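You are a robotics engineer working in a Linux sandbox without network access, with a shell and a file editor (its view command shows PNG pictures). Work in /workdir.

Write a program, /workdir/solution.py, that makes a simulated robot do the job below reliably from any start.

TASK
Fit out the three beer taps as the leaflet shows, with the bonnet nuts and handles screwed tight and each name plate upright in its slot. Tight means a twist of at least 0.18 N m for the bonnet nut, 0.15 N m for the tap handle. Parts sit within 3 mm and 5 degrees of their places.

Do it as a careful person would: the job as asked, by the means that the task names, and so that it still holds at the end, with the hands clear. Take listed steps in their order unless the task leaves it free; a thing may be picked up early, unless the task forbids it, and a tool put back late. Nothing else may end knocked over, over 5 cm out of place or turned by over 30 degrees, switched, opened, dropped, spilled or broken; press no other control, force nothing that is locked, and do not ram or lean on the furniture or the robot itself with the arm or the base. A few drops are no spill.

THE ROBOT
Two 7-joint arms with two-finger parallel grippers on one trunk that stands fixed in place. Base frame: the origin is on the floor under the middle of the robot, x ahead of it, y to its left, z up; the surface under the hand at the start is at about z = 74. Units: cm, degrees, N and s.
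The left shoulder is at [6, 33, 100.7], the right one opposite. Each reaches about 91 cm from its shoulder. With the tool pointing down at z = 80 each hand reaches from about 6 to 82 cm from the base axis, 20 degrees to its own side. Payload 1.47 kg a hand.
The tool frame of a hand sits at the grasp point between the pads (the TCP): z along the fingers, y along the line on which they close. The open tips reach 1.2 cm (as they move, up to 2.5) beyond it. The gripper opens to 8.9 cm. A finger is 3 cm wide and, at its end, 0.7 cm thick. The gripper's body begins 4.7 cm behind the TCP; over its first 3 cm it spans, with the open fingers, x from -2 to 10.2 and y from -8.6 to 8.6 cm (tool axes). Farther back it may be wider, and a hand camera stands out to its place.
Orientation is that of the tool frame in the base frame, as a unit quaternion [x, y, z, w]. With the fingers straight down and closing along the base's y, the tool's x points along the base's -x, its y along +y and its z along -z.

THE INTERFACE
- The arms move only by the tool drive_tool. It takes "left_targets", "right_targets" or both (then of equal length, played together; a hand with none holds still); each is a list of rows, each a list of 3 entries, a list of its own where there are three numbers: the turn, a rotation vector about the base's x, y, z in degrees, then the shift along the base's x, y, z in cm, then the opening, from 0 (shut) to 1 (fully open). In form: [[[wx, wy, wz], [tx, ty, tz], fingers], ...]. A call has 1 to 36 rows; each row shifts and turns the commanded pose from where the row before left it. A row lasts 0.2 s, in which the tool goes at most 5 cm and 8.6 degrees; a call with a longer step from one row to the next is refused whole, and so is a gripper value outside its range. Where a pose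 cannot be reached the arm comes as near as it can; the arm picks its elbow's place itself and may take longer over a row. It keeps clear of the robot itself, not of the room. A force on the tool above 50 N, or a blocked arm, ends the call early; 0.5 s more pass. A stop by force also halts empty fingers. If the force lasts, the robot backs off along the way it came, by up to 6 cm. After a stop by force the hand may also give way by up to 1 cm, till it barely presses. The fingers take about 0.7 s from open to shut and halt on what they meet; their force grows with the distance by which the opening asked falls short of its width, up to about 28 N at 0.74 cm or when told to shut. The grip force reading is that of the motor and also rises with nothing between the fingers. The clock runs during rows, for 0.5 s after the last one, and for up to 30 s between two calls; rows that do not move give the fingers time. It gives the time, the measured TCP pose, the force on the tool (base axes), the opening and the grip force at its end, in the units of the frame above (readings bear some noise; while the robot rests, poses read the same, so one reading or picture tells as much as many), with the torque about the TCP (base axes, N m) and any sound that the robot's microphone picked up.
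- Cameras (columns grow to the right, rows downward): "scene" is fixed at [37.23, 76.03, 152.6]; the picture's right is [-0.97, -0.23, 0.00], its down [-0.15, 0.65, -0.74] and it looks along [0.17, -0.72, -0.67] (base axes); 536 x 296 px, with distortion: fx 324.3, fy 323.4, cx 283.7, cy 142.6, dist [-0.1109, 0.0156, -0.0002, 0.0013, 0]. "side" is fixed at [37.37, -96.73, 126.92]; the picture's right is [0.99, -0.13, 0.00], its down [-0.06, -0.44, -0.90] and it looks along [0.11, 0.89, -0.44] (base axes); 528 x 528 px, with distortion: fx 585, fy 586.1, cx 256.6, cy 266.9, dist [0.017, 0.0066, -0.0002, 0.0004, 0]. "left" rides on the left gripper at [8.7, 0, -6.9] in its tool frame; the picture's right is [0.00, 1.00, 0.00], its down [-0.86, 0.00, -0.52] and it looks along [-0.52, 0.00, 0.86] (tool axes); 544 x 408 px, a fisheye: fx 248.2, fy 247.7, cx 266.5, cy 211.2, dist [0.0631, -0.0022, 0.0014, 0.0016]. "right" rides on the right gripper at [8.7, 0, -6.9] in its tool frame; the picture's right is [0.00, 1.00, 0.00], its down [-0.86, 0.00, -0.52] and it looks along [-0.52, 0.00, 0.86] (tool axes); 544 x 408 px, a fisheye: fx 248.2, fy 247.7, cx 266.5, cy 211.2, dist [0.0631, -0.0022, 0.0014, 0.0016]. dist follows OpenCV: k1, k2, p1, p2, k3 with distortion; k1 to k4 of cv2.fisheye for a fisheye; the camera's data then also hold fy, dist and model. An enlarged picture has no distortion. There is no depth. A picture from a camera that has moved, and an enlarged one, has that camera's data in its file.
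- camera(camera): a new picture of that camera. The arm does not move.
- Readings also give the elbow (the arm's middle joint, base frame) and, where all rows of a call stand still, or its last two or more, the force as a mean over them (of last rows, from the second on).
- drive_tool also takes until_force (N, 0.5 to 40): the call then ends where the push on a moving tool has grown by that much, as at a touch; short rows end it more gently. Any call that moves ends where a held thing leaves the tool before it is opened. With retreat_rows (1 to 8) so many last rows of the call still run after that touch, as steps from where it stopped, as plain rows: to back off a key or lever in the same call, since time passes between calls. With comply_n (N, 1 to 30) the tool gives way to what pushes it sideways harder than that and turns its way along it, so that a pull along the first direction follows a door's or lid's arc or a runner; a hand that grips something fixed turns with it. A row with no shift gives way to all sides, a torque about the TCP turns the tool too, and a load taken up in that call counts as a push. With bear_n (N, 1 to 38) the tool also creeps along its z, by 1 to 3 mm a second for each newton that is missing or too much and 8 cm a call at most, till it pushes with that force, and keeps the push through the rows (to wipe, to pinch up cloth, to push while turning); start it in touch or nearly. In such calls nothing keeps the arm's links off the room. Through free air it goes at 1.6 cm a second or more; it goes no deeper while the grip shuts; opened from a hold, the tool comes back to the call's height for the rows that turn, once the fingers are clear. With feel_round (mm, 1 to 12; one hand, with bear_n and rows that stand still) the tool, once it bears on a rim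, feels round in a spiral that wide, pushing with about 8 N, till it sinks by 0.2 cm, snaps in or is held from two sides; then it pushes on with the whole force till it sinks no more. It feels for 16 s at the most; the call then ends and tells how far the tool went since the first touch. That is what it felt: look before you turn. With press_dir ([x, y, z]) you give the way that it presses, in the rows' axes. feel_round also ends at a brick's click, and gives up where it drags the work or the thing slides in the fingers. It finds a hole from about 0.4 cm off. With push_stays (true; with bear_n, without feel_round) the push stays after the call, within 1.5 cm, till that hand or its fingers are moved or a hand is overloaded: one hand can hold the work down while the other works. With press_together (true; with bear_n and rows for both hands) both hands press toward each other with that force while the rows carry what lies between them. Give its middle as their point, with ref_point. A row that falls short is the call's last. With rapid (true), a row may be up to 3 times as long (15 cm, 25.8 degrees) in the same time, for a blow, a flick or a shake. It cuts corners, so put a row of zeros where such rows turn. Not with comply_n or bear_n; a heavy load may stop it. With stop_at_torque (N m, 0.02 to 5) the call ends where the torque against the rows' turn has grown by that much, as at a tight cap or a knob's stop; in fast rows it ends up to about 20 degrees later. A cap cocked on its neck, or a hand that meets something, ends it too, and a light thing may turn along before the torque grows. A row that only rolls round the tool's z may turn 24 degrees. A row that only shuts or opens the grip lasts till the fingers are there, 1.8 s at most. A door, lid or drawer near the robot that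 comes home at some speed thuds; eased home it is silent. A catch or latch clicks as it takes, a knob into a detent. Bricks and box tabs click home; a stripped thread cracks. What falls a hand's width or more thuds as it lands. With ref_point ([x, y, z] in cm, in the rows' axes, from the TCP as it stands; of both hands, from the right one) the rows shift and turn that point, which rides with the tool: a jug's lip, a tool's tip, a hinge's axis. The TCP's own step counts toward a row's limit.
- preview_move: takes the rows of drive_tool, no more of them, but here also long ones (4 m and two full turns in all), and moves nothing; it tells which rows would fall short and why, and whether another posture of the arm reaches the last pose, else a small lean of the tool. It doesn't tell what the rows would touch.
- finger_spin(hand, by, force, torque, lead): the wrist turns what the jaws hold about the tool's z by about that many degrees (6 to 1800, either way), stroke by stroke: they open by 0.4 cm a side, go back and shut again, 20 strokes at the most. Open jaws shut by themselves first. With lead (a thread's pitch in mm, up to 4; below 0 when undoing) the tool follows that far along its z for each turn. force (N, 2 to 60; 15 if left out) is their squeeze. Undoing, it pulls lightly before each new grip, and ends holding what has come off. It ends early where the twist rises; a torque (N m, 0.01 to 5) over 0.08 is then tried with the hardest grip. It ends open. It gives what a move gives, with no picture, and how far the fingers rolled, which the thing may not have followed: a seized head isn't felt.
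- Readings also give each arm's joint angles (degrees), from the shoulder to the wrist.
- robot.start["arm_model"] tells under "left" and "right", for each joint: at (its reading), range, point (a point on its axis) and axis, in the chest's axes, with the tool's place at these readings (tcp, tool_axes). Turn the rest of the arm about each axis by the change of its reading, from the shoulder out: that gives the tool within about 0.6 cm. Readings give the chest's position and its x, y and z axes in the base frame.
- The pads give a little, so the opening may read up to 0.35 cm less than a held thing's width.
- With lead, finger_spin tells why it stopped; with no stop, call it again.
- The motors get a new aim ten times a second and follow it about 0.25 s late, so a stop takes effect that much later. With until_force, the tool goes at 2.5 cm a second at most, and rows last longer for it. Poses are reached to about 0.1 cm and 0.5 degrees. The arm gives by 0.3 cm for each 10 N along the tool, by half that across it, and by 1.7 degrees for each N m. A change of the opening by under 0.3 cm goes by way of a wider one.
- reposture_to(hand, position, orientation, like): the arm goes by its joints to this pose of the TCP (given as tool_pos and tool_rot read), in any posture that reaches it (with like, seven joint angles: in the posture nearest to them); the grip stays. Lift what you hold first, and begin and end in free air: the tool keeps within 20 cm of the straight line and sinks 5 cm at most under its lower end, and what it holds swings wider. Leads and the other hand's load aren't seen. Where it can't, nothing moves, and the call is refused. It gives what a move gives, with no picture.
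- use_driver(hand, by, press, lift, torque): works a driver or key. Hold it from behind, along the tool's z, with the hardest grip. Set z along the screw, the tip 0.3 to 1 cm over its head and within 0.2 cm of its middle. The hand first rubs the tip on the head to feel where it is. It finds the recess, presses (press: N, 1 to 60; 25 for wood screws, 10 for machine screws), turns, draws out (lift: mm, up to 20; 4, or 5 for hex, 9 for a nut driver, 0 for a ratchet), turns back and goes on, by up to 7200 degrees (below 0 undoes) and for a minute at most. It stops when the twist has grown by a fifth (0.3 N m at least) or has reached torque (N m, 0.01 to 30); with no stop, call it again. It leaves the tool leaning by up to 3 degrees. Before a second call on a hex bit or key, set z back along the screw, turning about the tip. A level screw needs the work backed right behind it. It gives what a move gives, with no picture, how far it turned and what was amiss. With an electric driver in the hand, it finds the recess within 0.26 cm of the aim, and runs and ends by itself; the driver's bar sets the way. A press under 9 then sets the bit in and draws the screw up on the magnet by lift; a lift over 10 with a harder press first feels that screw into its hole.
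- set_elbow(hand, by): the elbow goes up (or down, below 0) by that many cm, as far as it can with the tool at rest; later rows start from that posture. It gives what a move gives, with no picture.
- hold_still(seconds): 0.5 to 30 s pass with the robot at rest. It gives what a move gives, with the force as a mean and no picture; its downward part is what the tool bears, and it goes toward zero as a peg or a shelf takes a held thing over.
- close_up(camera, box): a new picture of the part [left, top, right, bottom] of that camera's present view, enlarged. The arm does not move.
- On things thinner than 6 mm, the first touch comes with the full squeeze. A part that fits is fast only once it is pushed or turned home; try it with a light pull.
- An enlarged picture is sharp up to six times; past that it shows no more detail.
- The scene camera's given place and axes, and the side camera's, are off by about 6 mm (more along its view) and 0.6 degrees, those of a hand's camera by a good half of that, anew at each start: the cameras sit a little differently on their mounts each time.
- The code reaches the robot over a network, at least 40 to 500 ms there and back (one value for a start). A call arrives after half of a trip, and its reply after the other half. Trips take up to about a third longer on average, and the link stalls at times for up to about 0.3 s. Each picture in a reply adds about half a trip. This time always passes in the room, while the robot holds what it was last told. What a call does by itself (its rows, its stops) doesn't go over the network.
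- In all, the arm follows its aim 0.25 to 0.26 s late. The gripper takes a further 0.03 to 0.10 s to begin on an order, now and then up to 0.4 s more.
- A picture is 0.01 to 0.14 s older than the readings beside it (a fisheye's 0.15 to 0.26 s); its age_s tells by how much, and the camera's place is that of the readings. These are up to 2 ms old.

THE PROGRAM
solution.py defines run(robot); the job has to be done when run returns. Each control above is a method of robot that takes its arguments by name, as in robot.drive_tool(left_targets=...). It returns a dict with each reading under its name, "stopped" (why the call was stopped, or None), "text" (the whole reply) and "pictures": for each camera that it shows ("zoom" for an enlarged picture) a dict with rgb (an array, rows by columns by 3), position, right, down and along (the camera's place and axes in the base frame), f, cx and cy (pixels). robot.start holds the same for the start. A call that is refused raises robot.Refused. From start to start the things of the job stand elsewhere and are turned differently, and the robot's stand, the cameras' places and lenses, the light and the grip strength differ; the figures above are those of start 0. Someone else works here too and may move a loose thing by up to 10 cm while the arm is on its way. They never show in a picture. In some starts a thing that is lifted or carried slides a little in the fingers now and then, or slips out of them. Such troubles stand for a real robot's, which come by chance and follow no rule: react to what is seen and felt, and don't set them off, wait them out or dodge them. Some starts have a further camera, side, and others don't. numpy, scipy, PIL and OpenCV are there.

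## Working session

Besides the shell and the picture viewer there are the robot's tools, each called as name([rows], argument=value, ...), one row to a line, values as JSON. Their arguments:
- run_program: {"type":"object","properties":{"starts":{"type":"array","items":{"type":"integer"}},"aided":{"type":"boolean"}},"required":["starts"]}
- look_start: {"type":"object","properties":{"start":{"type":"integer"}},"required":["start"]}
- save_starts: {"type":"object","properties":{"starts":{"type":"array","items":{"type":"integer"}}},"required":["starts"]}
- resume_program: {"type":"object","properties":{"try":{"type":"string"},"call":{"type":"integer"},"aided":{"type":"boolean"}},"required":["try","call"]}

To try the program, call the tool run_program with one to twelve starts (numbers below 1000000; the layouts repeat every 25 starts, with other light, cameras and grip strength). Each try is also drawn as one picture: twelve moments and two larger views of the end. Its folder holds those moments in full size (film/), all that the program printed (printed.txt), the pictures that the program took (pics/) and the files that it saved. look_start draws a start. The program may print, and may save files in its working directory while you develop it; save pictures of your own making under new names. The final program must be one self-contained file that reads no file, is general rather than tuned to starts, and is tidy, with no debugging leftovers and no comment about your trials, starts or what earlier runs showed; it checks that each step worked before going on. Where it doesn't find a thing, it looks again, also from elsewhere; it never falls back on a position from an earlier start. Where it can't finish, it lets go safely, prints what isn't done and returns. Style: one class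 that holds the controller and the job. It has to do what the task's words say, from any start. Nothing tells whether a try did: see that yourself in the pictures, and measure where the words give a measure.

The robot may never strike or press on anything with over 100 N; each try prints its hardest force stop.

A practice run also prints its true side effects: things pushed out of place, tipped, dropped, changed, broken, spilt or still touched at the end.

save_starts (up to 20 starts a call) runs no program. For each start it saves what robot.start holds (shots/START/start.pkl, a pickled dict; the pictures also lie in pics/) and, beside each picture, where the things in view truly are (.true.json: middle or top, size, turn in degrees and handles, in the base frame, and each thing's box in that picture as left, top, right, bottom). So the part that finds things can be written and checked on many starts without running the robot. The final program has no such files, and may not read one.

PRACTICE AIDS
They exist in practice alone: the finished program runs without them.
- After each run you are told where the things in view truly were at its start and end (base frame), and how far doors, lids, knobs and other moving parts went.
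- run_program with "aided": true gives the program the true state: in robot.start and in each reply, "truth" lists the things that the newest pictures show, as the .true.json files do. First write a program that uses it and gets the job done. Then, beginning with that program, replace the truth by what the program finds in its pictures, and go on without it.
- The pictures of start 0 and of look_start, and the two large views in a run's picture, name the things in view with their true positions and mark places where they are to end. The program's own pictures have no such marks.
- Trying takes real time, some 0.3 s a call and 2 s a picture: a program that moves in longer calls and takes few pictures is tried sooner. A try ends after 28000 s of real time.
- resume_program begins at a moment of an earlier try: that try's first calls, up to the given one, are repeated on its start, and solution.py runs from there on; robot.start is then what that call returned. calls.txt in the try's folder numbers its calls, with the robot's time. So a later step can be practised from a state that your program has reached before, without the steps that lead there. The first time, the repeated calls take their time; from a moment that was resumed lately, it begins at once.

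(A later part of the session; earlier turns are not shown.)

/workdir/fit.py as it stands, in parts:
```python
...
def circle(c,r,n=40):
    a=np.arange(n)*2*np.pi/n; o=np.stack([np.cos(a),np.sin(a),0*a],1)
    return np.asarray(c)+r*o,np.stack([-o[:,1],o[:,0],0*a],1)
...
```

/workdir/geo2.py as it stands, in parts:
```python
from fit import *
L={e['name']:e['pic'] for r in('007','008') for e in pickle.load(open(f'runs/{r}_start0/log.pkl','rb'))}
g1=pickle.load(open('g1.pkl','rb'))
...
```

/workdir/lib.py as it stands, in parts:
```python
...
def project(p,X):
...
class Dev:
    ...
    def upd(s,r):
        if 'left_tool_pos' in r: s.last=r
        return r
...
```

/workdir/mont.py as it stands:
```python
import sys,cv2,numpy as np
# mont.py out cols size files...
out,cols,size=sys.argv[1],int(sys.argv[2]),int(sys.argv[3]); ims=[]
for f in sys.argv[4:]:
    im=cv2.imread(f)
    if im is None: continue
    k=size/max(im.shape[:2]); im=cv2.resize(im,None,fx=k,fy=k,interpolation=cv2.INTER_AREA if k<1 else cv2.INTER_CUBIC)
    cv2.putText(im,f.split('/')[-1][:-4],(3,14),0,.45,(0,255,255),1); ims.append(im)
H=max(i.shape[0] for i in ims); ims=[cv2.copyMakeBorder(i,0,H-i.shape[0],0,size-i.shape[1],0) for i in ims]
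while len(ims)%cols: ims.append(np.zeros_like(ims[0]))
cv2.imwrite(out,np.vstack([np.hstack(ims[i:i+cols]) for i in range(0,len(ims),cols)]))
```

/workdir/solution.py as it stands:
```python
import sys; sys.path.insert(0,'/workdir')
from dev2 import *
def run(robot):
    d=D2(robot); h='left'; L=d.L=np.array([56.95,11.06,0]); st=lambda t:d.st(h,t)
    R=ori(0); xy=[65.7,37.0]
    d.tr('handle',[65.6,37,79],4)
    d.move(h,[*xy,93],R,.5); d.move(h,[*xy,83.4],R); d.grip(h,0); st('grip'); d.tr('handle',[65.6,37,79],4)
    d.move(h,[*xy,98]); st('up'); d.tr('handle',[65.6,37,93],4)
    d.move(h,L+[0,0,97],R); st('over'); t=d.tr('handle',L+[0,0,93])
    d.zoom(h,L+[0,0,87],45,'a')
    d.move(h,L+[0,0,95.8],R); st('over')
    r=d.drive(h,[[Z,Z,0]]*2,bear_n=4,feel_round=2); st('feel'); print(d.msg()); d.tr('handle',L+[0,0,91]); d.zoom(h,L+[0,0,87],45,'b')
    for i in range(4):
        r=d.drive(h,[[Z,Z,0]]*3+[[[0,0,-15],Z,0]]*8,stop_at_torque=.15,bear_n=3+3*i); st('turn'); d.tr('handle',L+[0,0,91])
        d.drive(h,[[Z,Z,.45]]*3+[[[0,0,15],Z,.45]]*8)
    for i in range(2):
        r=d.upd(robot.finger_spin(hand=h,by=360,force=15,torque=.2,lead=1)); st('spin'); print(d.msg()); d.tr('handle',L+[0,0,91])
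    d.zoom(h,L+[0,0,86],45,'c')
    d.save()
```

View /workdir/pics/m.png

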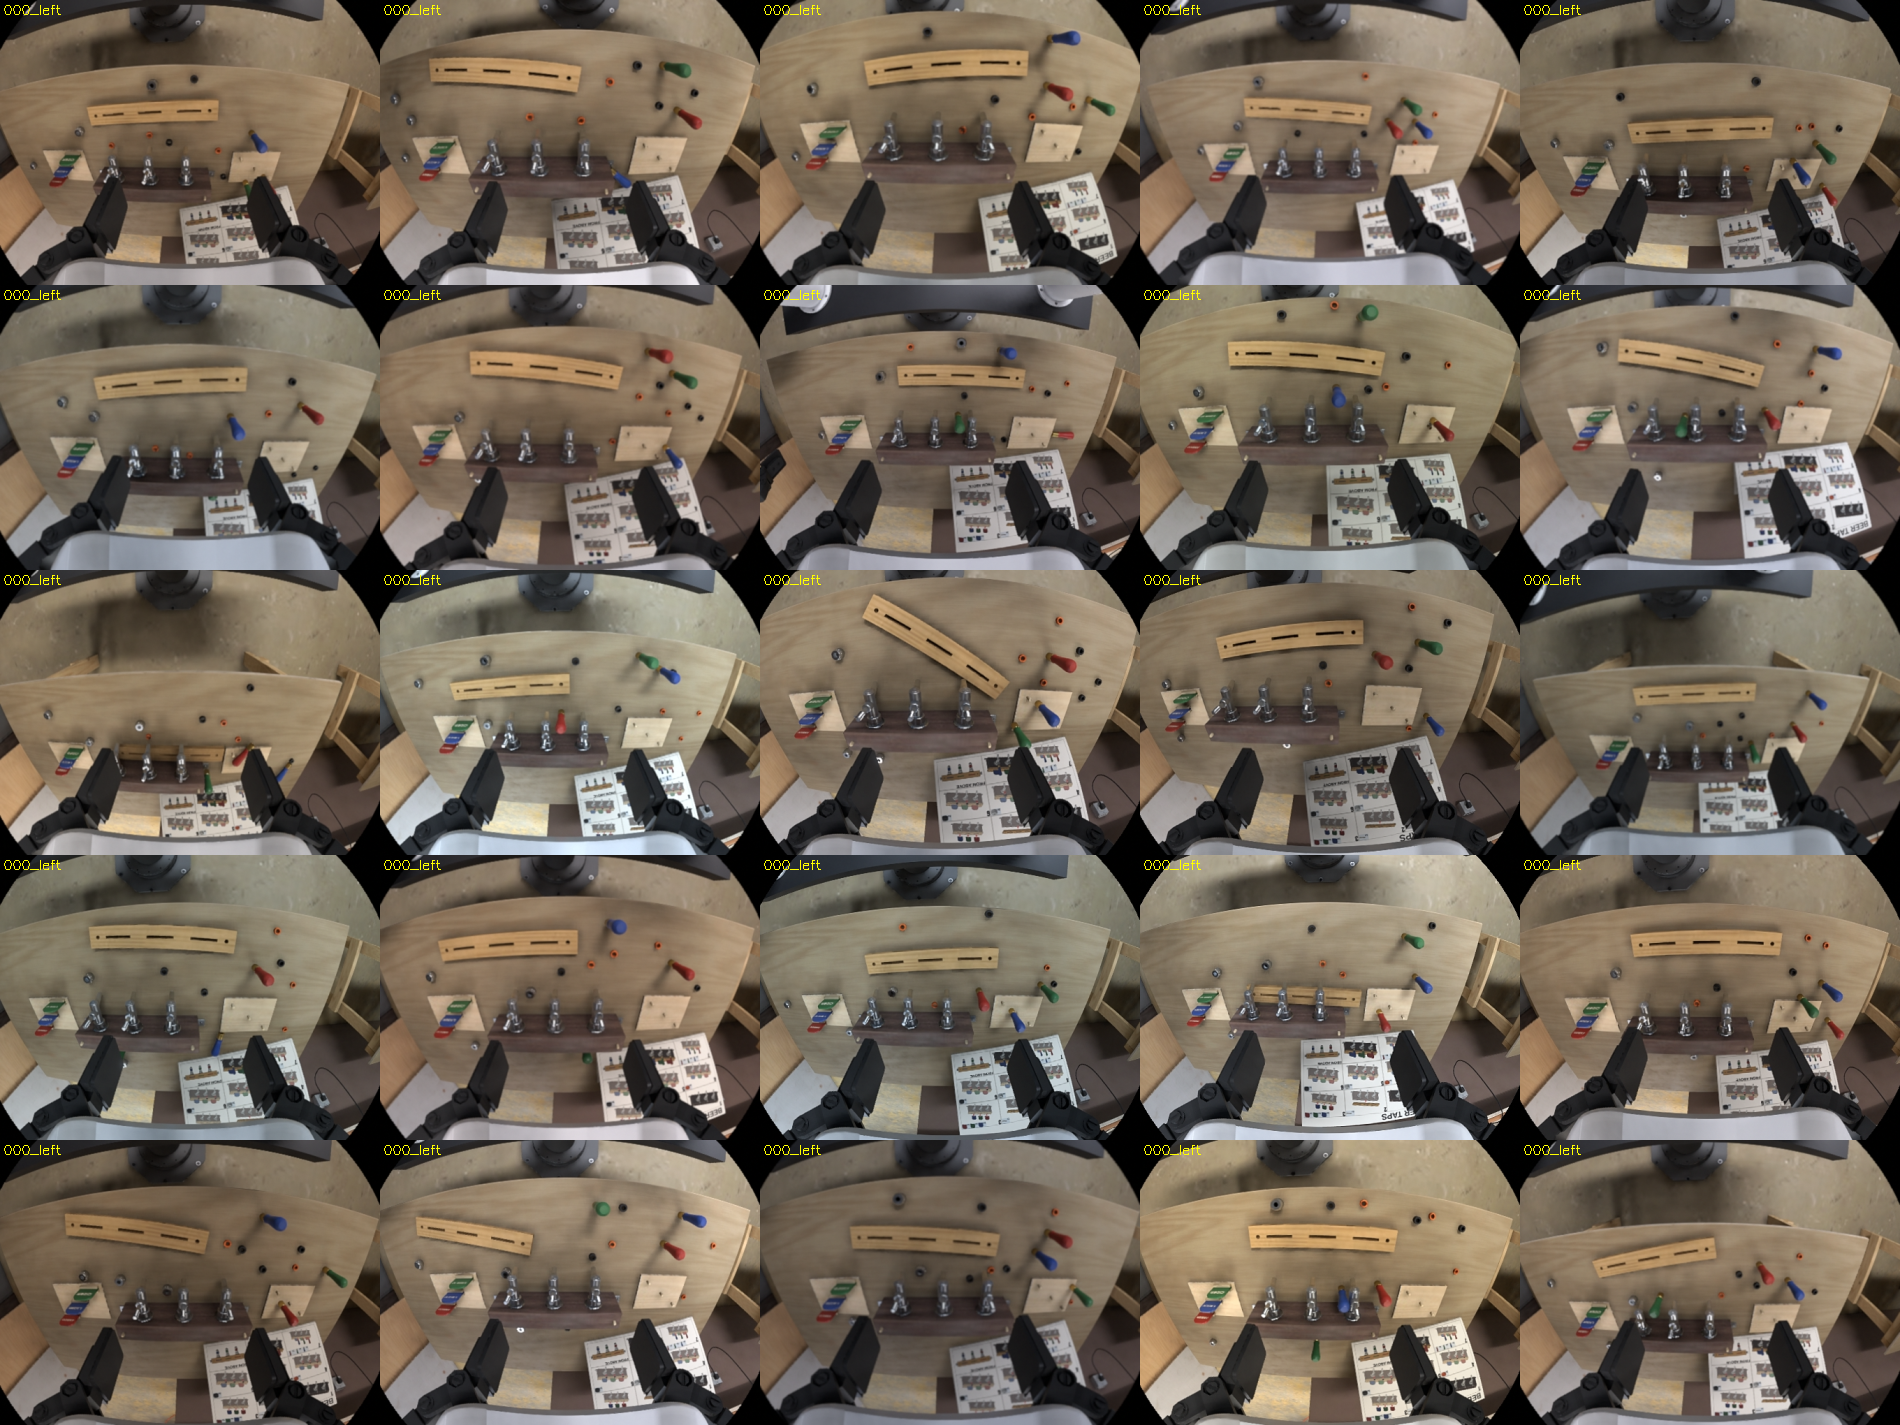

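```bash
cd /workdir; cat > truth.py <<'EOF'
import json,glob,numpy as np
def truth(s):
    out=[]
    for f in glob.glob(f'/workdir/shots/{s}/pics/*.true.json'):
        j=json.load(open(f)); j=j if isinstance(j,list) else j.get('things',j)
        for t in j:
            if not any(o['name']==t['name'] and np.allclose(o['centre'],t['centre'],atol=.3) for o in out): out.append(t)
    return out
if __name__=='__main__':
    import cv2
    im=np.full((900,1500,3),255,np.uint8); k=11
    col={'ball washer':(0,120,255),'lever collar':(0,0,0),'bonnet nut':(150,150,150),'tap handle':(200,0,0),'slotted oak rail':(0,200,200),'leaflet':(0,160,0),'name plate':(255,0,255)}
    P=lambda x,y:(int(700-y*k),int(400-x*k))
    cv2.rectangle(im,P(2.7,17),P(-2.7,-17),(30,30,100),2)
    for y in(-10,0,10): cv2.rectangle(im,P(-2.7,y+1.2),P(-11,y-1.2),(30,30,100),1)
    for s in range(25):
        T=truth(s); g=min((t['centre'] for t in T if t['name']=='name plate'),key=lambda c:c[0]); b=np.array(g[:2])+[8,27]
        print(s,b,[ (np.round(np.array(t['centre'][:2])-b,1).tolist(),t['centre'][2],t['yaw'],t.get('size')) for t in T if t['name']=='leaflet'],len(T))
        for t in T:
            c=np.array(t['centre'][:2])-b; cv2.circle(im,P(*c),7,col.get(t['name'],(0,0,255)),-1); cv2.putText(im,str(s),P(c[0],c[1]-.7),0,.35,(0,0,0))
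    cv2.imwrite('pics/m.png',im)
EOF
python3 truth.py
```

```text
0 [65.  1.] [] 16
1 [ 65. -14.] [] 16
2 [60. 11.] [] 16
3 [65.  6.] [] 15
4 [65.  1.] [] 16
5 [65.  1.] [] 16
6 [60.  1.] [] 16
7 [55.  1.] [] 16
8 [60. 11.] [] 16
9 [55.  6.] [] 16
10 [75. -4.] [] 16
11 [65.  1.] [] 16
12 [60.  6.] [] 16
13 [55. 11.] [] 16
14 [70. 16.] [] 16
15 [65.  6.] [] 16
16 [60.  1.] [] 16
17 [60.  6.] [] 15
18 [70. -9.] [] 16
19 [65. 16.] [] 15
20 [60. 11.] [] 15
21 [60.  1.] [] 16
22 [60.  6.] [] 16
23 [65. 16.] [] 15
24 [70.  1.] [] 16
```

View /workdir/pics/m.png

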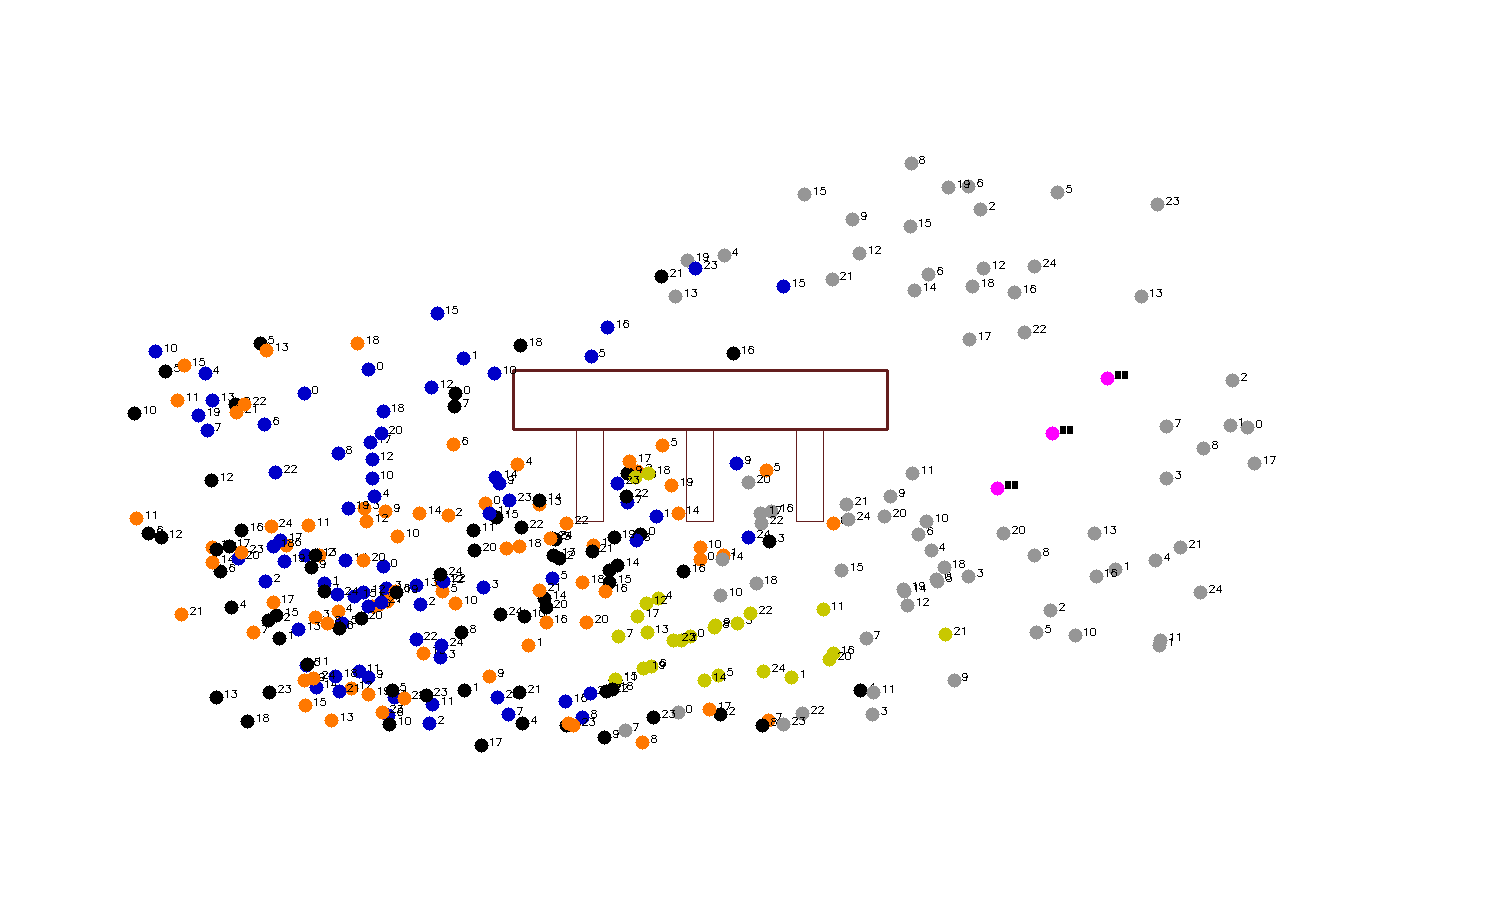

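```bash
cd /workdir; for r in 005 006 007 008 009; do echo $r; ls runs/${r}_start0 | tr '\n' ' '; echo; done; cat runs/007_start0/solution.py
```

```text
005
c_left.png calls.txt film film.png pics printed.txt solution.py 
006
calls.txt film film.png pics printed.txt solution.py taps_zoom.png z00_zoom.png z01_zoom.png z02_zoom.png z10_zoom.png z11_zoom.png z12_zoom.png z20_zoom.png z21_zoom.png z22_zoom.png 
007
calls.txt film film.png log.pkl pics printed.txt s0.png s5.png solution.py v0.png v1.png v2.png v3.png v4.png v5.png w0.png w1.png w2.png w3.png w4.png w5.png z0.png z1.png z2.png z3.png z4.png z5.png 
008
a_collar.png a_dowel.png a_handle.png a_lever.png a_nut.png a_rail.png a_washer.png b_dowel.png b_lever.png b_rail.png c_dowel.png c_lever.png calls.txt closed.png film film.png g0.2.png g0.5.png g0.png g1.png gside.png log.pkl pics printed.txt solution.py tapside.png 
009
calls.txt film film.png log.pkl n_down.png n_held.png pics printed.txt rail_done.png rail_held.png rail_over.png solution.py w_done.png w_down.png w_held.png w_hover.png w_over.png 
import sys,os; sys.path.insert(0,'/workdir')
from lib import *
def run(robot):
    print(os.getcwd(), os.cpu_count())
    t0=time.time()
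    d=Dev(robot); h='left'
    d.move('right',[30,-40,108]); d.show('right')
    C=np.array([58,3,83.])
    for i,(yaw,tilt,pos) in enumerate([(0,0,[62,3,98]),(0,30,[52,3,95]),(60,0,[60,8,98]),(120,0,[54,8,98]),(180,0,[52,3,98]),(90,0,[58,14,96])]):
        r=d.move(h,pos,ori(yaw,tilt)); d.show(h,f'{i}'); 
        if i==0: print(r['text'])
        r=d.upd(robot.hold_still(seconds=0.5)); d.show(h,'still')
        d.shot(h,f'v{i}')
        d.zoom(h,C,180,f'w{i}')
        d.zoom(h,[56,3,84],45,f'z{i}')
        if i in(0,5): d.zoom('side',np.array(pos)+[0,0,6],80,f's{i}')
        print('real',time.time()-t0)
    d.save()
```

```bash
cd /workdir; python3 mont.py pics/m.png 4 480 runs/008_start0/{closed,g0,g0.2,g0.5,g1,gside,tapside}.png runs/007_start0/s0.png; cat runs/008_start0/solution.py | tail -30
```

```text
import sys,os; sys.path.insert(0,'/workdir')
from lib import *
def run(robot):
    d=Dev(robot); h='left'
    def go(h,p,R,op=None):
        d.move(h,p,R,op); d.upd(robot.hold_still(seconds=0.8)); d.show(h)
    d.move('right',[30,-45,108])
    d.zoom('side',[59,-9,81],44,'tapside')
    go(h,[62,16,96],ori(30,0)); d.zoom(h,[64.9,16.4,84.3],45,'a_dowel'); d.zoom(h,[56.9,11,85.5],45,'a_lever');
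    go(h,[58,12,96],ori(120,0)); d.zoom(h,[64.9,16.4,84.3],45,'b_dowel'); d.zoom(h,[56.9,11,85.5],45,'b_lever');
    go(h,[46,14,90],ori(30,0)); d.zoom(h,[43.3,15,75.6],60,'a_rail'); d.zoom(h,[49.9,29.8,78.7],70,'a_handle'); d.zoom(h,[56.9,11,82],70,'c_lever');d.zoom(h,[64.9,16.4,84.3],45,'c_dowel')
    go(h,[43,6,86],ori(90,0)); d.zoom(h,[43.3,14,75.6],60,'b_rail'); d.zoom(h,[36.6,3,75],45,'a_nut'); d.zoom(h,[50.5,1,74.5],45,'a_washer');  d.zoom(h,[52.8,6.4,74.5],45,'a_collar')
    go(h,[38,-5,100],ori(90,0))
    for op in (1,.5,.2,0):
        d.grip(h,op); d.show(h); d.zoom('side',[38,-5,105],62,f'g{op}')
    d.shot(h,'closed')
    go(h,[38,-5,100],ori(0,0)); d.zoom('side',[36,-5,105],62,'gside')
    d.save()
```

View /workdir/pics/m.png

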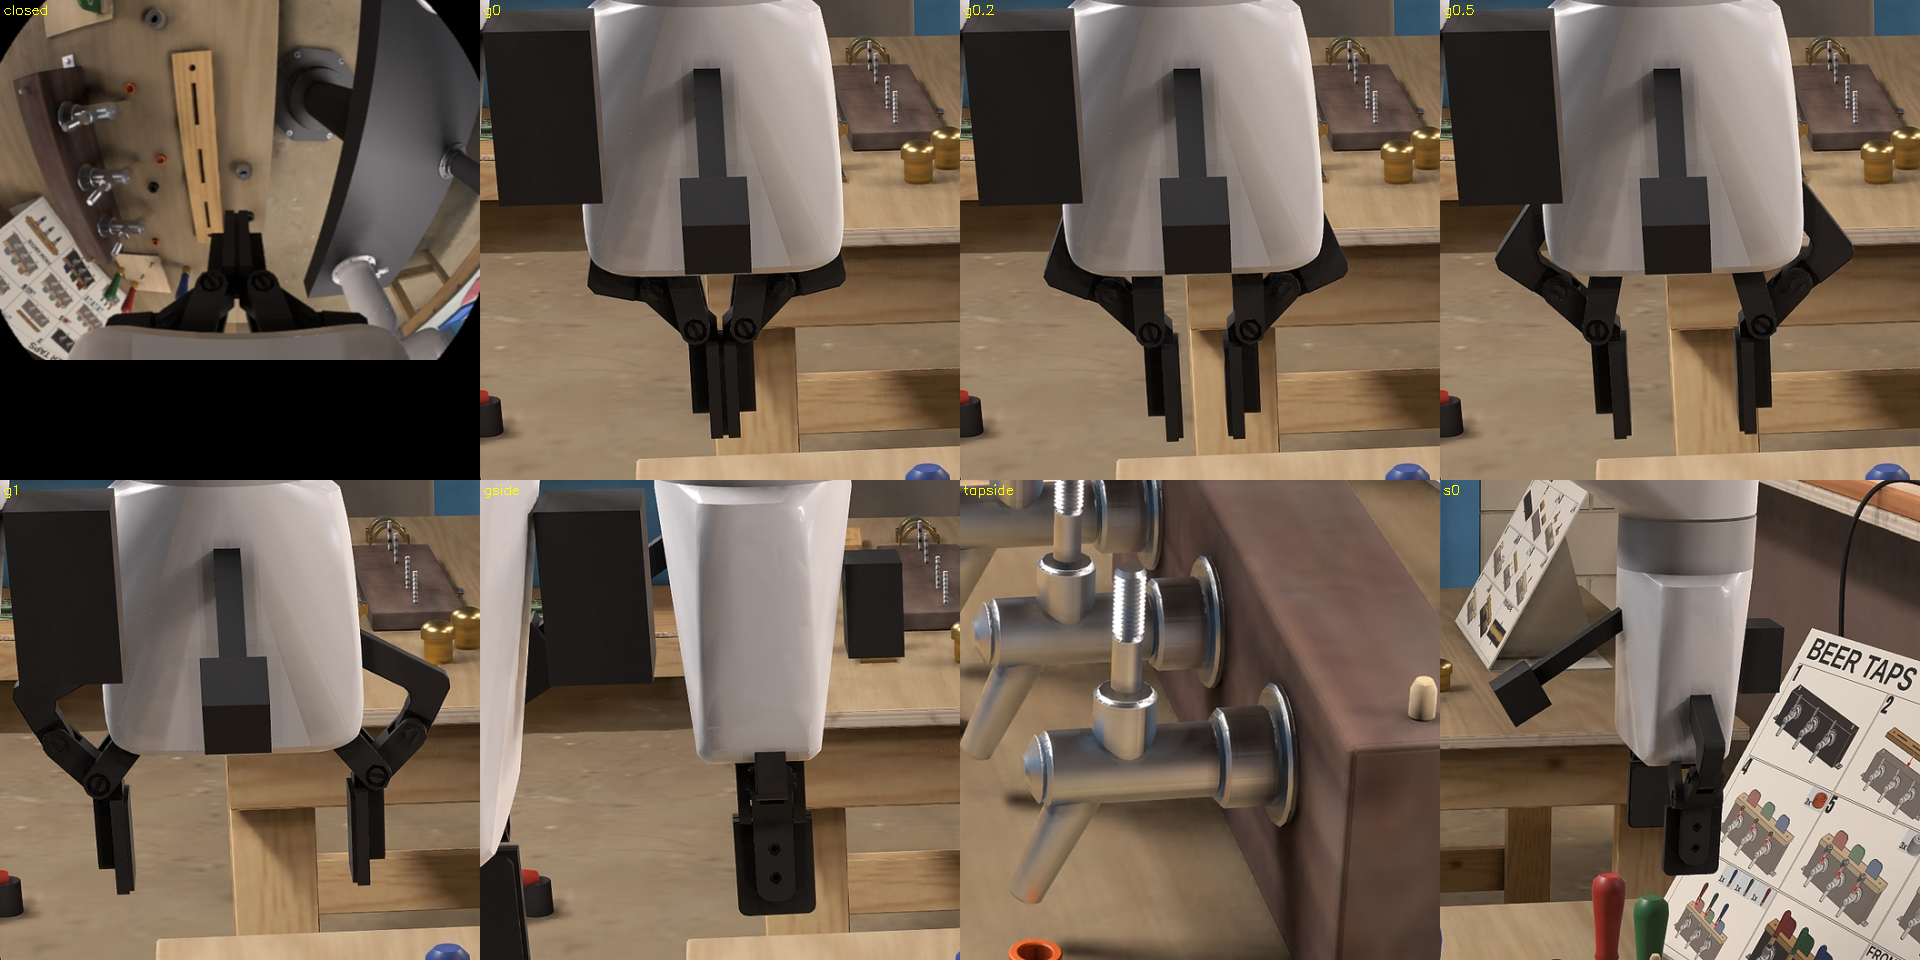

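```bash
cd /workdir; cat > rectg.py <<'EOF'
from fit import *
L={e['name']:e for r in('007','008') for e in pickle.load(open(f'runs/{r}_start0/log.pkl','rb'))}
def plane(p,o,u,v,ur,vr,k=40):
    U,V=np.meshgrid(np.arange(*ur,1/k),np.arange(*vr,1/k))
    uv=project(p,o+U[...,None]*u+V[...,None]*v).astype(np.float32)
    im=cv2.remap(p['rgb'],uv[...,0],uv[...,1],cv2.INTER_CUBIC)[...,::-1]
    im=(255*(im/255.)**.6).astype(np.uint8).copy()
    for a in range(ur[0],ur[1]):
        cv2.line(im,((a-ur[0])*k,0),((a-ur[0])*k,9999),(0,255,255) if a==0 else (0,200,0),1); cv2.putText(im,str(a),((a-ur[0])*k+2,12),0,.4,(0,0,255))
    for a in range(vr[0],vr[1]):
        cv2.line(im,(0,(a-vr[0])*k),(9999,(a-vr[0])*k),(0,255,255) if a==0 else (0,200,0),1); cv2.putText(im,str(a),(2,(a-vr[0])*k+12),0,.4,(0,0,255))
    return im
ims=[]
for n,ax in(('g0.2',1),('g1',1),('s0',0),('gside',0)):
    e=L[n]; o=np.array(e['state']['left_tool_pos']); R=Rot.from_quat(e['state']['left_tool_rot']).as_matrix()
    ims.append(plane(e['pic'],o,R[:,ax],R[:,2],(-10,12),(-17,4)))
cv2.imwrite('pics/m.png',np.vstack([np.hstack(ims[:2]),np.hstack(ims[2:])]))
im=plane(L['tapside']['pic'],np.array([64.8,-8.95,74.]),np.array([1,0,0.]),np.array([0,0,-1.]),(-15,4),(-15,1),60)
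cv2.imwrite('pics/m2.png',im)
EOF
python3 rectg.py
```

```text
(no output)
```

View /workdir/pics/m.png

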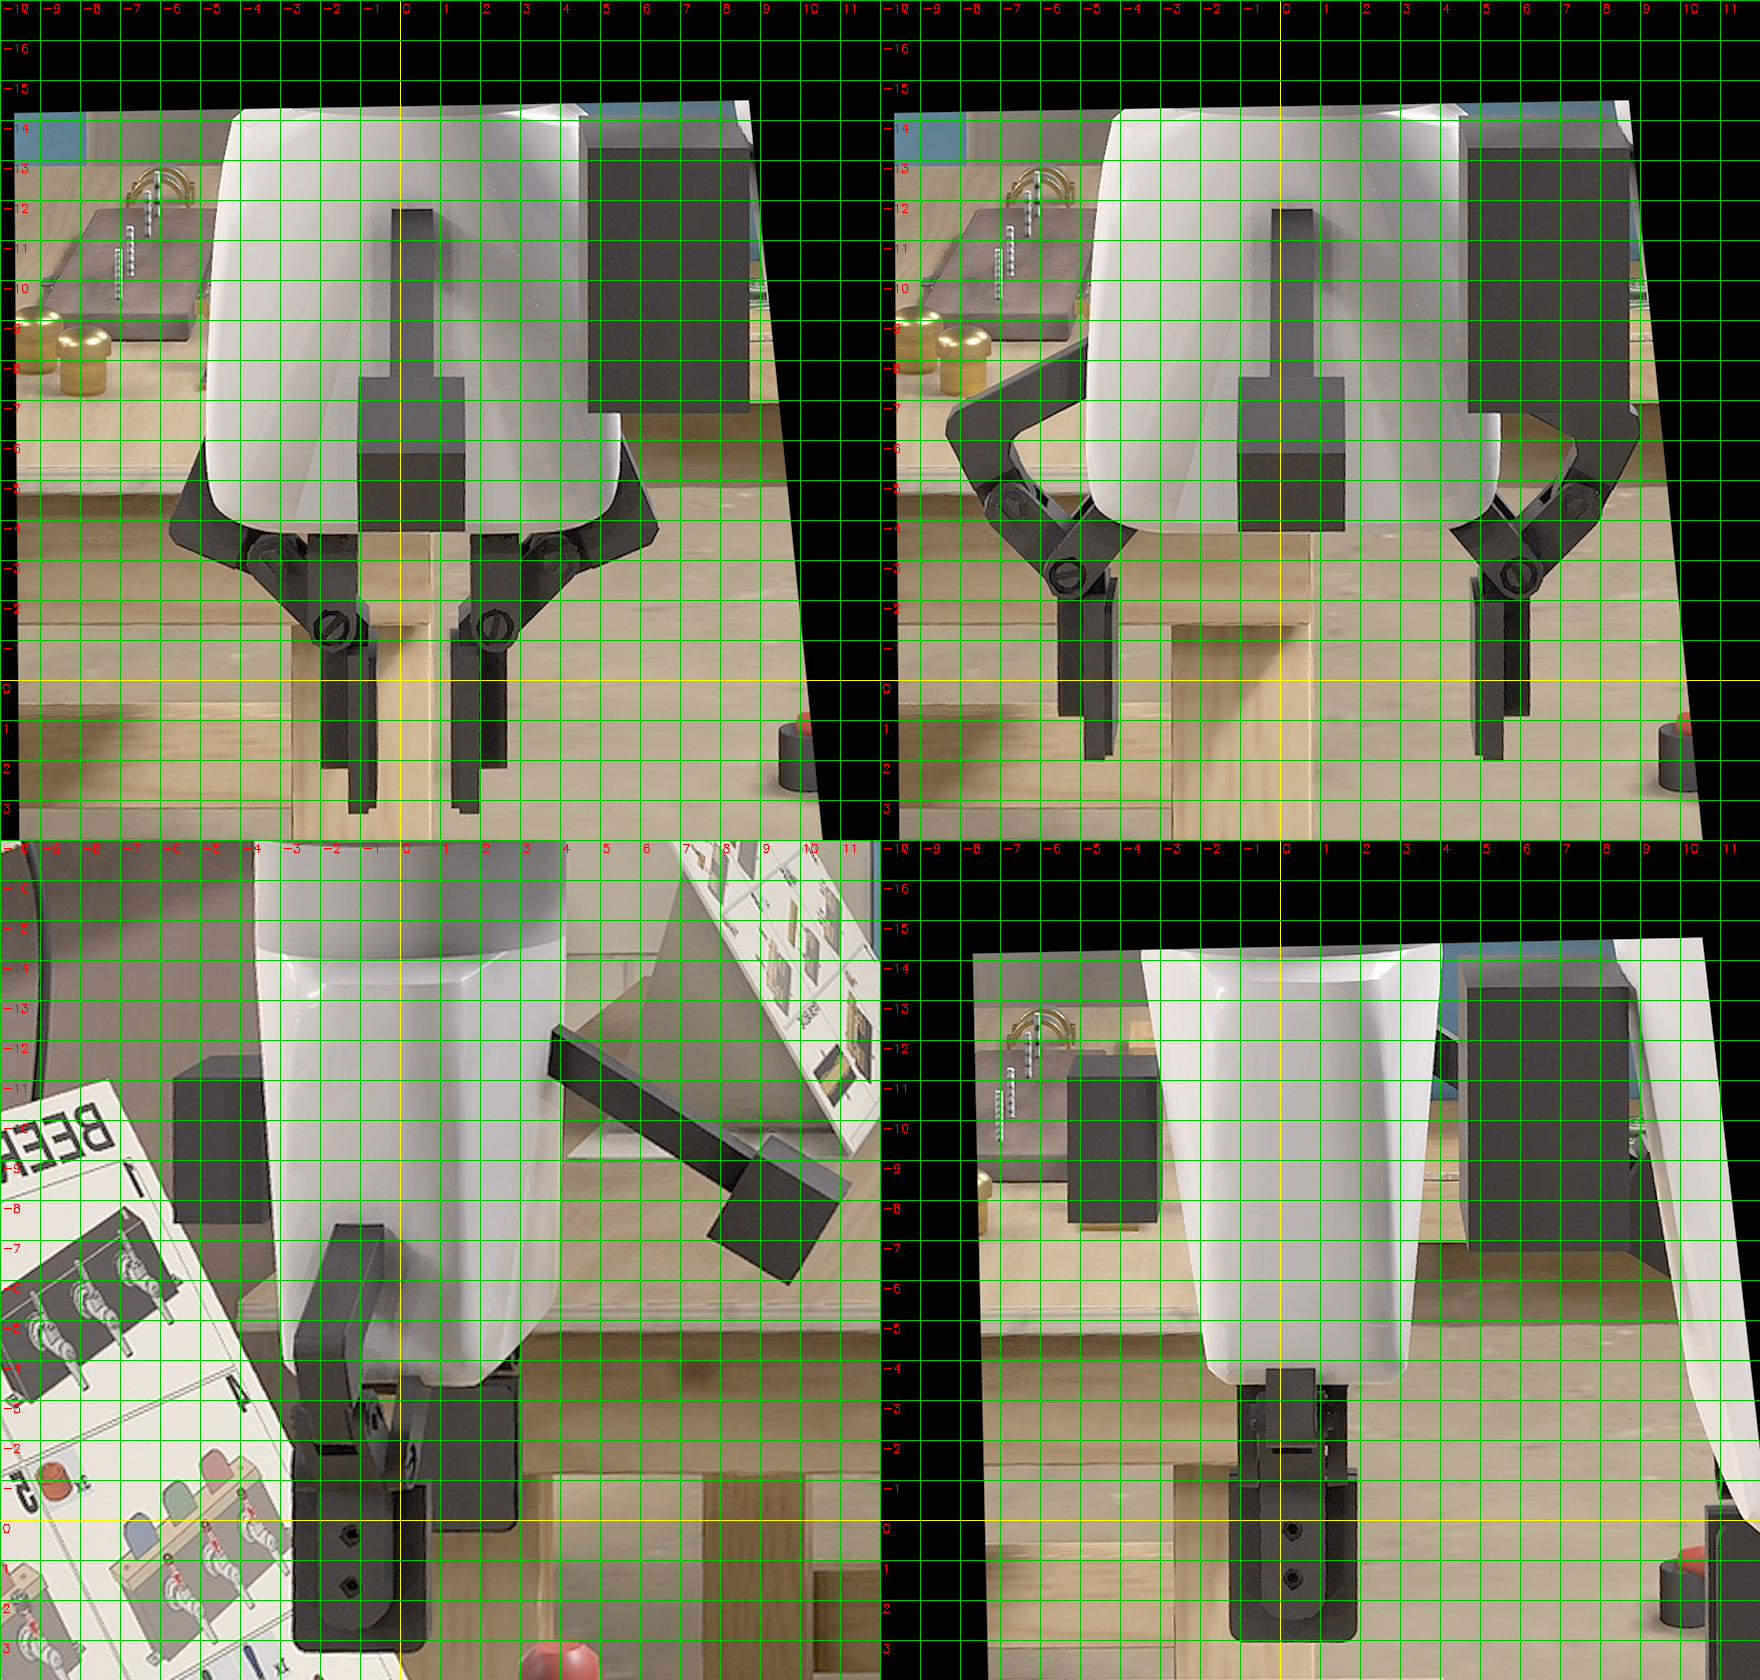

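View /workdir/pics/m2.png

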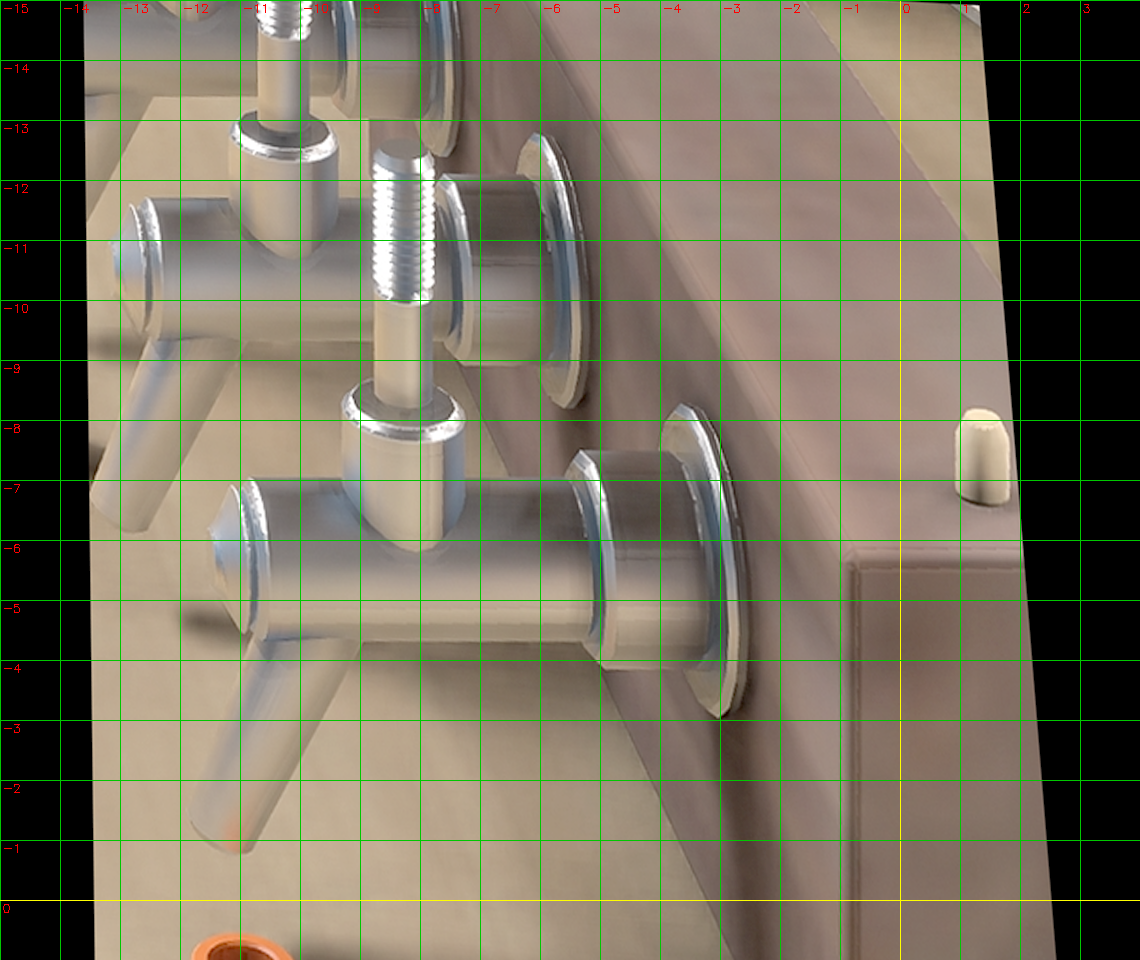

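```bash
cd /workdir
python3 - <<'EOF'
import pickle,numpy as np
from scipy.spatial.transform import Rotation as Rot
np.set_printoptions(suppress=True,precision=3,linewidth=200)
for s in range(0,25,2):
    d=pickle.load(open(f'shots/{s}/start.pkl','rb'))
    for h in('left','right'):
        p=d['pictures'][h]; R=Rot.from_quat(d[h+'_tool_rot']).as_matrix()
        print(s,h,(np.array(p['position'])-d[h+'_tool_pos'])@R,np.array(p['along'])@R,p['rgb'].shape,p['f'],p['cx'],p['cy'],p.get('dist'),p.get('model'),d[h+'_opening'])
print({k:v for k,v in p.items() if k!='rgb'})
EOF
```

```text
0 left [ 8.56  0.02 -6.99] [-0.518 -0.     0.856] (408, 544, 3) 248.2 266.5 211.2 [ 0.063 -0.002  0.001  0.002] fisheye 8.88
0 right [ 8.636 -0.02  -6.987] [-0.517 -0.002  0.856] (408, 544, 3) 248.2 266.5 211.2 [ 0.063 -0.002  0.001  0.002] fisheye 8.88
2 left [ 8.53  0.02 -7.01] [-0.516  0.003  0.856] (408, 544, 3) 248.2 266.5 211.2 [ 0.063 -0.002  0.001  0.002] fisheye 8.89
2 right [ 8.656 -0.05  -7.057] [-0.515  0.002  0.857] (408, 544, 3) 248.2 266.5 211.2 [ 0.063 -0.002  0.001  0.002] fisheye 8.88
4 left [ 8.83 -0.06 -7.01] [-0.518  0.001  0.856] (408, 544, 3) 248.2 266.5 211.2 [ 0.063 -0.002  0.001  0.002] fisheye 8.9
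4 right [ 8.73  0.03 -7.03] [-0.518  0.001  0.855] (408, 544, 3) 248.2 266.5 211.2 [ 0.063 -0.002  0.001  0.002] fisheye 8.87
6 left [ 8.62 -0.11 -6.99] [-0.517  0.     0.856] (408, 544, 3) 248.2 266.5 211.2 [ 0.063 -0.002  0.001  0.002] fisheye 8.85
6 right [ 8.7   -0.033 -7.01 ] [-0.518 -0.001  0.855] (408, 544, 3) 248.2 266.5 211.2 [ 0.063 -0.002  0.001  0.002] fisheye 8.91
8 left [ 8.62  0.09 -6.99] [-0.516  0.001  0.856] (408, 544, 3) 248.2 266.5 211.2 [ 0.063 -0.002  0.001  0.002] fisheye 8.86
8 right [ 8.61  0.03 -7.  ] [-0.517  0.002  0.856] (408, 544, 3) 248.2 266.5 211.2 [ 0.063 -0.002  0.001  0.002] fisheye 8.85
10 left [ 8.8   -0.022 -7.01 ] [-0.517 -0.002  0.856] (408, 544, 3) 248.2 266.5 211.2 [ 0.063 -0.002  0.001  0.002] fisheye 8.88
10 right [ 8.72  0.03 -7.01] [-0.517 -0.002  0.856] (408, 544, 3) 248.2 266.5 211.2 [ 0.063 -0.002  0.001  0.002] fisheye 8.9
12 left [ 8.76 -0.13 -7.02] [-0.517  0.001  0.856] (408, 544, 3) 248.2 266.5 211.2 [ 0.063 -0.002  0.001  0.002] fisheye 8.9
12 right [ 8.716 -0.02  -7.047] [-0.516 -0.     0.856] (408, 544, 3) 248.2 266.5 211.2 [ 0.063 -0.002  0.001  0.002] fisheye 8.87
14 left [ 8.63  0.08 -7.  ] [-0.517  0.001  0.856] (408, 544, 3) 248.2 266.5 211.2 [ 0.063 -0.002  0.001  0.002] fisheye 8.86
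14 right [ 8.626 -0.05  -6.997] [-0.516  0.     0.856] (408, 544, 3) 248.2 266.5 211.2 [ 0.063 -0.002  0.001  0.002] fisheye 8.89
16 left [ 8.71  0.11 -6.98] [-0.519  0.     0.855] (408, 544, 3) 248.2 266.5 211.2 [ 0.063 -0.002  0.001  0.002] fisheye 8.87
16 right [ 8.65  -0.003 -6.99 ] [-0.519 -0.     0.855] (408, 544, 3) 248.2 266.5 211.2 [ 0.063 -0.002  0.001  0.002] fisheye 8.91
18 left [ 8.85  0.05 -7.04] [-0.517 -0.002  0.856] (408, 544, 3) 248.2 266.5 211.2 [ 0.063 -0.002  0.001  0.002] fisheye 8.89
18 right [ 8.67  0.06 -7.04] [-0.517 -0.001  0.856] (408, 544, 3) 248.2 266.5 211.2 [ 0.063 -0.002  0.001  0.002] fisheye 8.9
20 left [ 8.61 -0.16 -7.03] [-0.516 -0.     0.857] (408, 544, 3) 248.2 266.5 211.2 [ 0.063 -0.002  0.001  0.002] fisheye 8.86
20 right [ 8.72 -0.04 -7.01] [-0.517 -0.001  0.856] (408, 544, 3) 248.2 266.5 211.2 [ 0.063 -0.002  0.001  0.002] fisheye 8.88
22 left [ 8.65  -0.123 -7.02 ] [-0.516 -0.     0.856] (408, 544, 3) 248.2 266.5 211.2 [ 0.063 -0.002  0.001  0.002] fisheye 8.86
22 right [ 8.7  -0.03 -7.01] [-0.515  0.     0.857] (408, 544, 3) 248.2 266.5 211.2 [ 0.063 -0.002  0.001  0.002] fisheye 8.88
24 left [ 8.58  0.07 -7.01] [-0.516 -0.     0.856] (408, 544, 3) 248.2 266.5 211.2 [ 0.063 -0.002  0.001  0.002] fisheye 8.89
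24 right [ 8.66 -0.02 -7.02] [-0.516 -0.001  0.856] (408, 544, 3) 248.2 266.5 211.2 [ 0.063 -0.002  0.001  0.002] fisheye 8.86
{'position': array([ 25.8 , -18.65, 121.33]), 'right': array([ 0.   ,  1.   , -0.001]), 'down': array([ 0.856, -0.   ,  0.516]), 'along': array([ 0.516, -0.001, -0.856]), 'f': 248.2, 'cx': 266.5, 'cy': 211.2, 'fy': 247.7, 'dist': array([ 0.063, -0.002,  0.001,  0.002]), 'model': 'fisheye', 'age_s': 0.187}
```

```bash
cd /workdir; python3 - <<'EOF'
import pickle,numpy as np
from scipy.spatial.transform import Rotation as Rot
np.set_printoptions(suppress=True,precision=3,linewidth=200)
for r in('007','008'):
  last=None
  for e in pickle.load(open(f'runs/{r}_start0/log.pkl','rb')):
    if e['hand']!='left': continue
    p=e['pic']; d=e['state']; h='left'; R=Rot.from_quat(d[h+'_tool_rot']).as_matrix()
    o=np.array(p['position'])-d[h+'_tool_pos']
    if last is not None and np.allclose(last,d[h+'_tool_pos'],atol=.5): continue
    last=d[h+'_tool_pos']
    print(e['name'],d[h+'_tool_pos'],o@R,'base err',o-R@[8.68,0,-7.0],p['position'])
EOF
cat runs/008_start0/pics/$(ls runs/008_start0/pics | grep json | head -1)
```

```text
v0 [62.06, 3.0, 97.99] [ 8.57  0.02 -7.02] base err [0.11 0.02 0.02] [ 53.49   3.02 105.01]
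v1 [51.92, 2.95, 94.96] [ 8.531  0.059 -6.934] base err [0.162 0.059 0.018] [41.06  3.02 96.67]
v2 [59.99, 7.96, 98.03] [ 8.579 -0.08  -7.021] base err [0.12  0.048 0.021] [ 55.75   0.51 105.06]
v3 [54.01, 8.06, 98.09] [ 8.691 -0.13  -6.998] base err [ 0.118  0.056 -0.002] [ 58.47   0.63 105.12]
v4 [52.05, 3.08, 97.99] [ 8.786 -0.031 -7.018] base err [0.106 0.031 0.017] [ 60.85   3.16 104.99]
v5 [58.0, 13.99, 96.02] [ 8.63  -0.102 -6.984] base err [ 0.102  0.05  -0.015] [ 58.09   5.34 102.98]
a_dowel [62.04, 16.0, 95.99] [ 8.565 -0.019 -7.003] base err [0.109 0.04  0.004] [ 54.59  11.72 102.96]
b_dowel [57.88, 12.05, 95.98] [ 8.717 -0.126 -7.013] base err [0.127 0.031 0.013] [ 62.35   4.61 103.04]
a_rail [46.07, 13.95, 89.97] [ 8.554  0.004 -7.03 ] base err [0.107 0.067 0.03 ] [38.67  9.66 97.  ]
b_rail [42.96, 6.02, 85.99] [ 8.64  -0.134 -7.006] base err [0.135 0.04  0.005] [43.07 -2.6  93.02]
closed [38.02, -4.88, 99.97] [ 8.63  -0.114 -7.024] base err [0.115 0.05  0.025] [ 38.11 -13.53 106.97]
{"position": [28.99, 11.14, 116.75], "right": [-0.0006, 1.0, -0.0008], "down": [0.8555, 0.0009, 0.5178], "along": [0.5178, -0.0003, -0.8555], "f": 248.2, "cx": 266.5, "cy": 211.2, "fy": 247.7, "dist": [0.0631, -0.0022, 0.0014, 0.0016], "model": "fisheye", "age_s": 0.208}
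```

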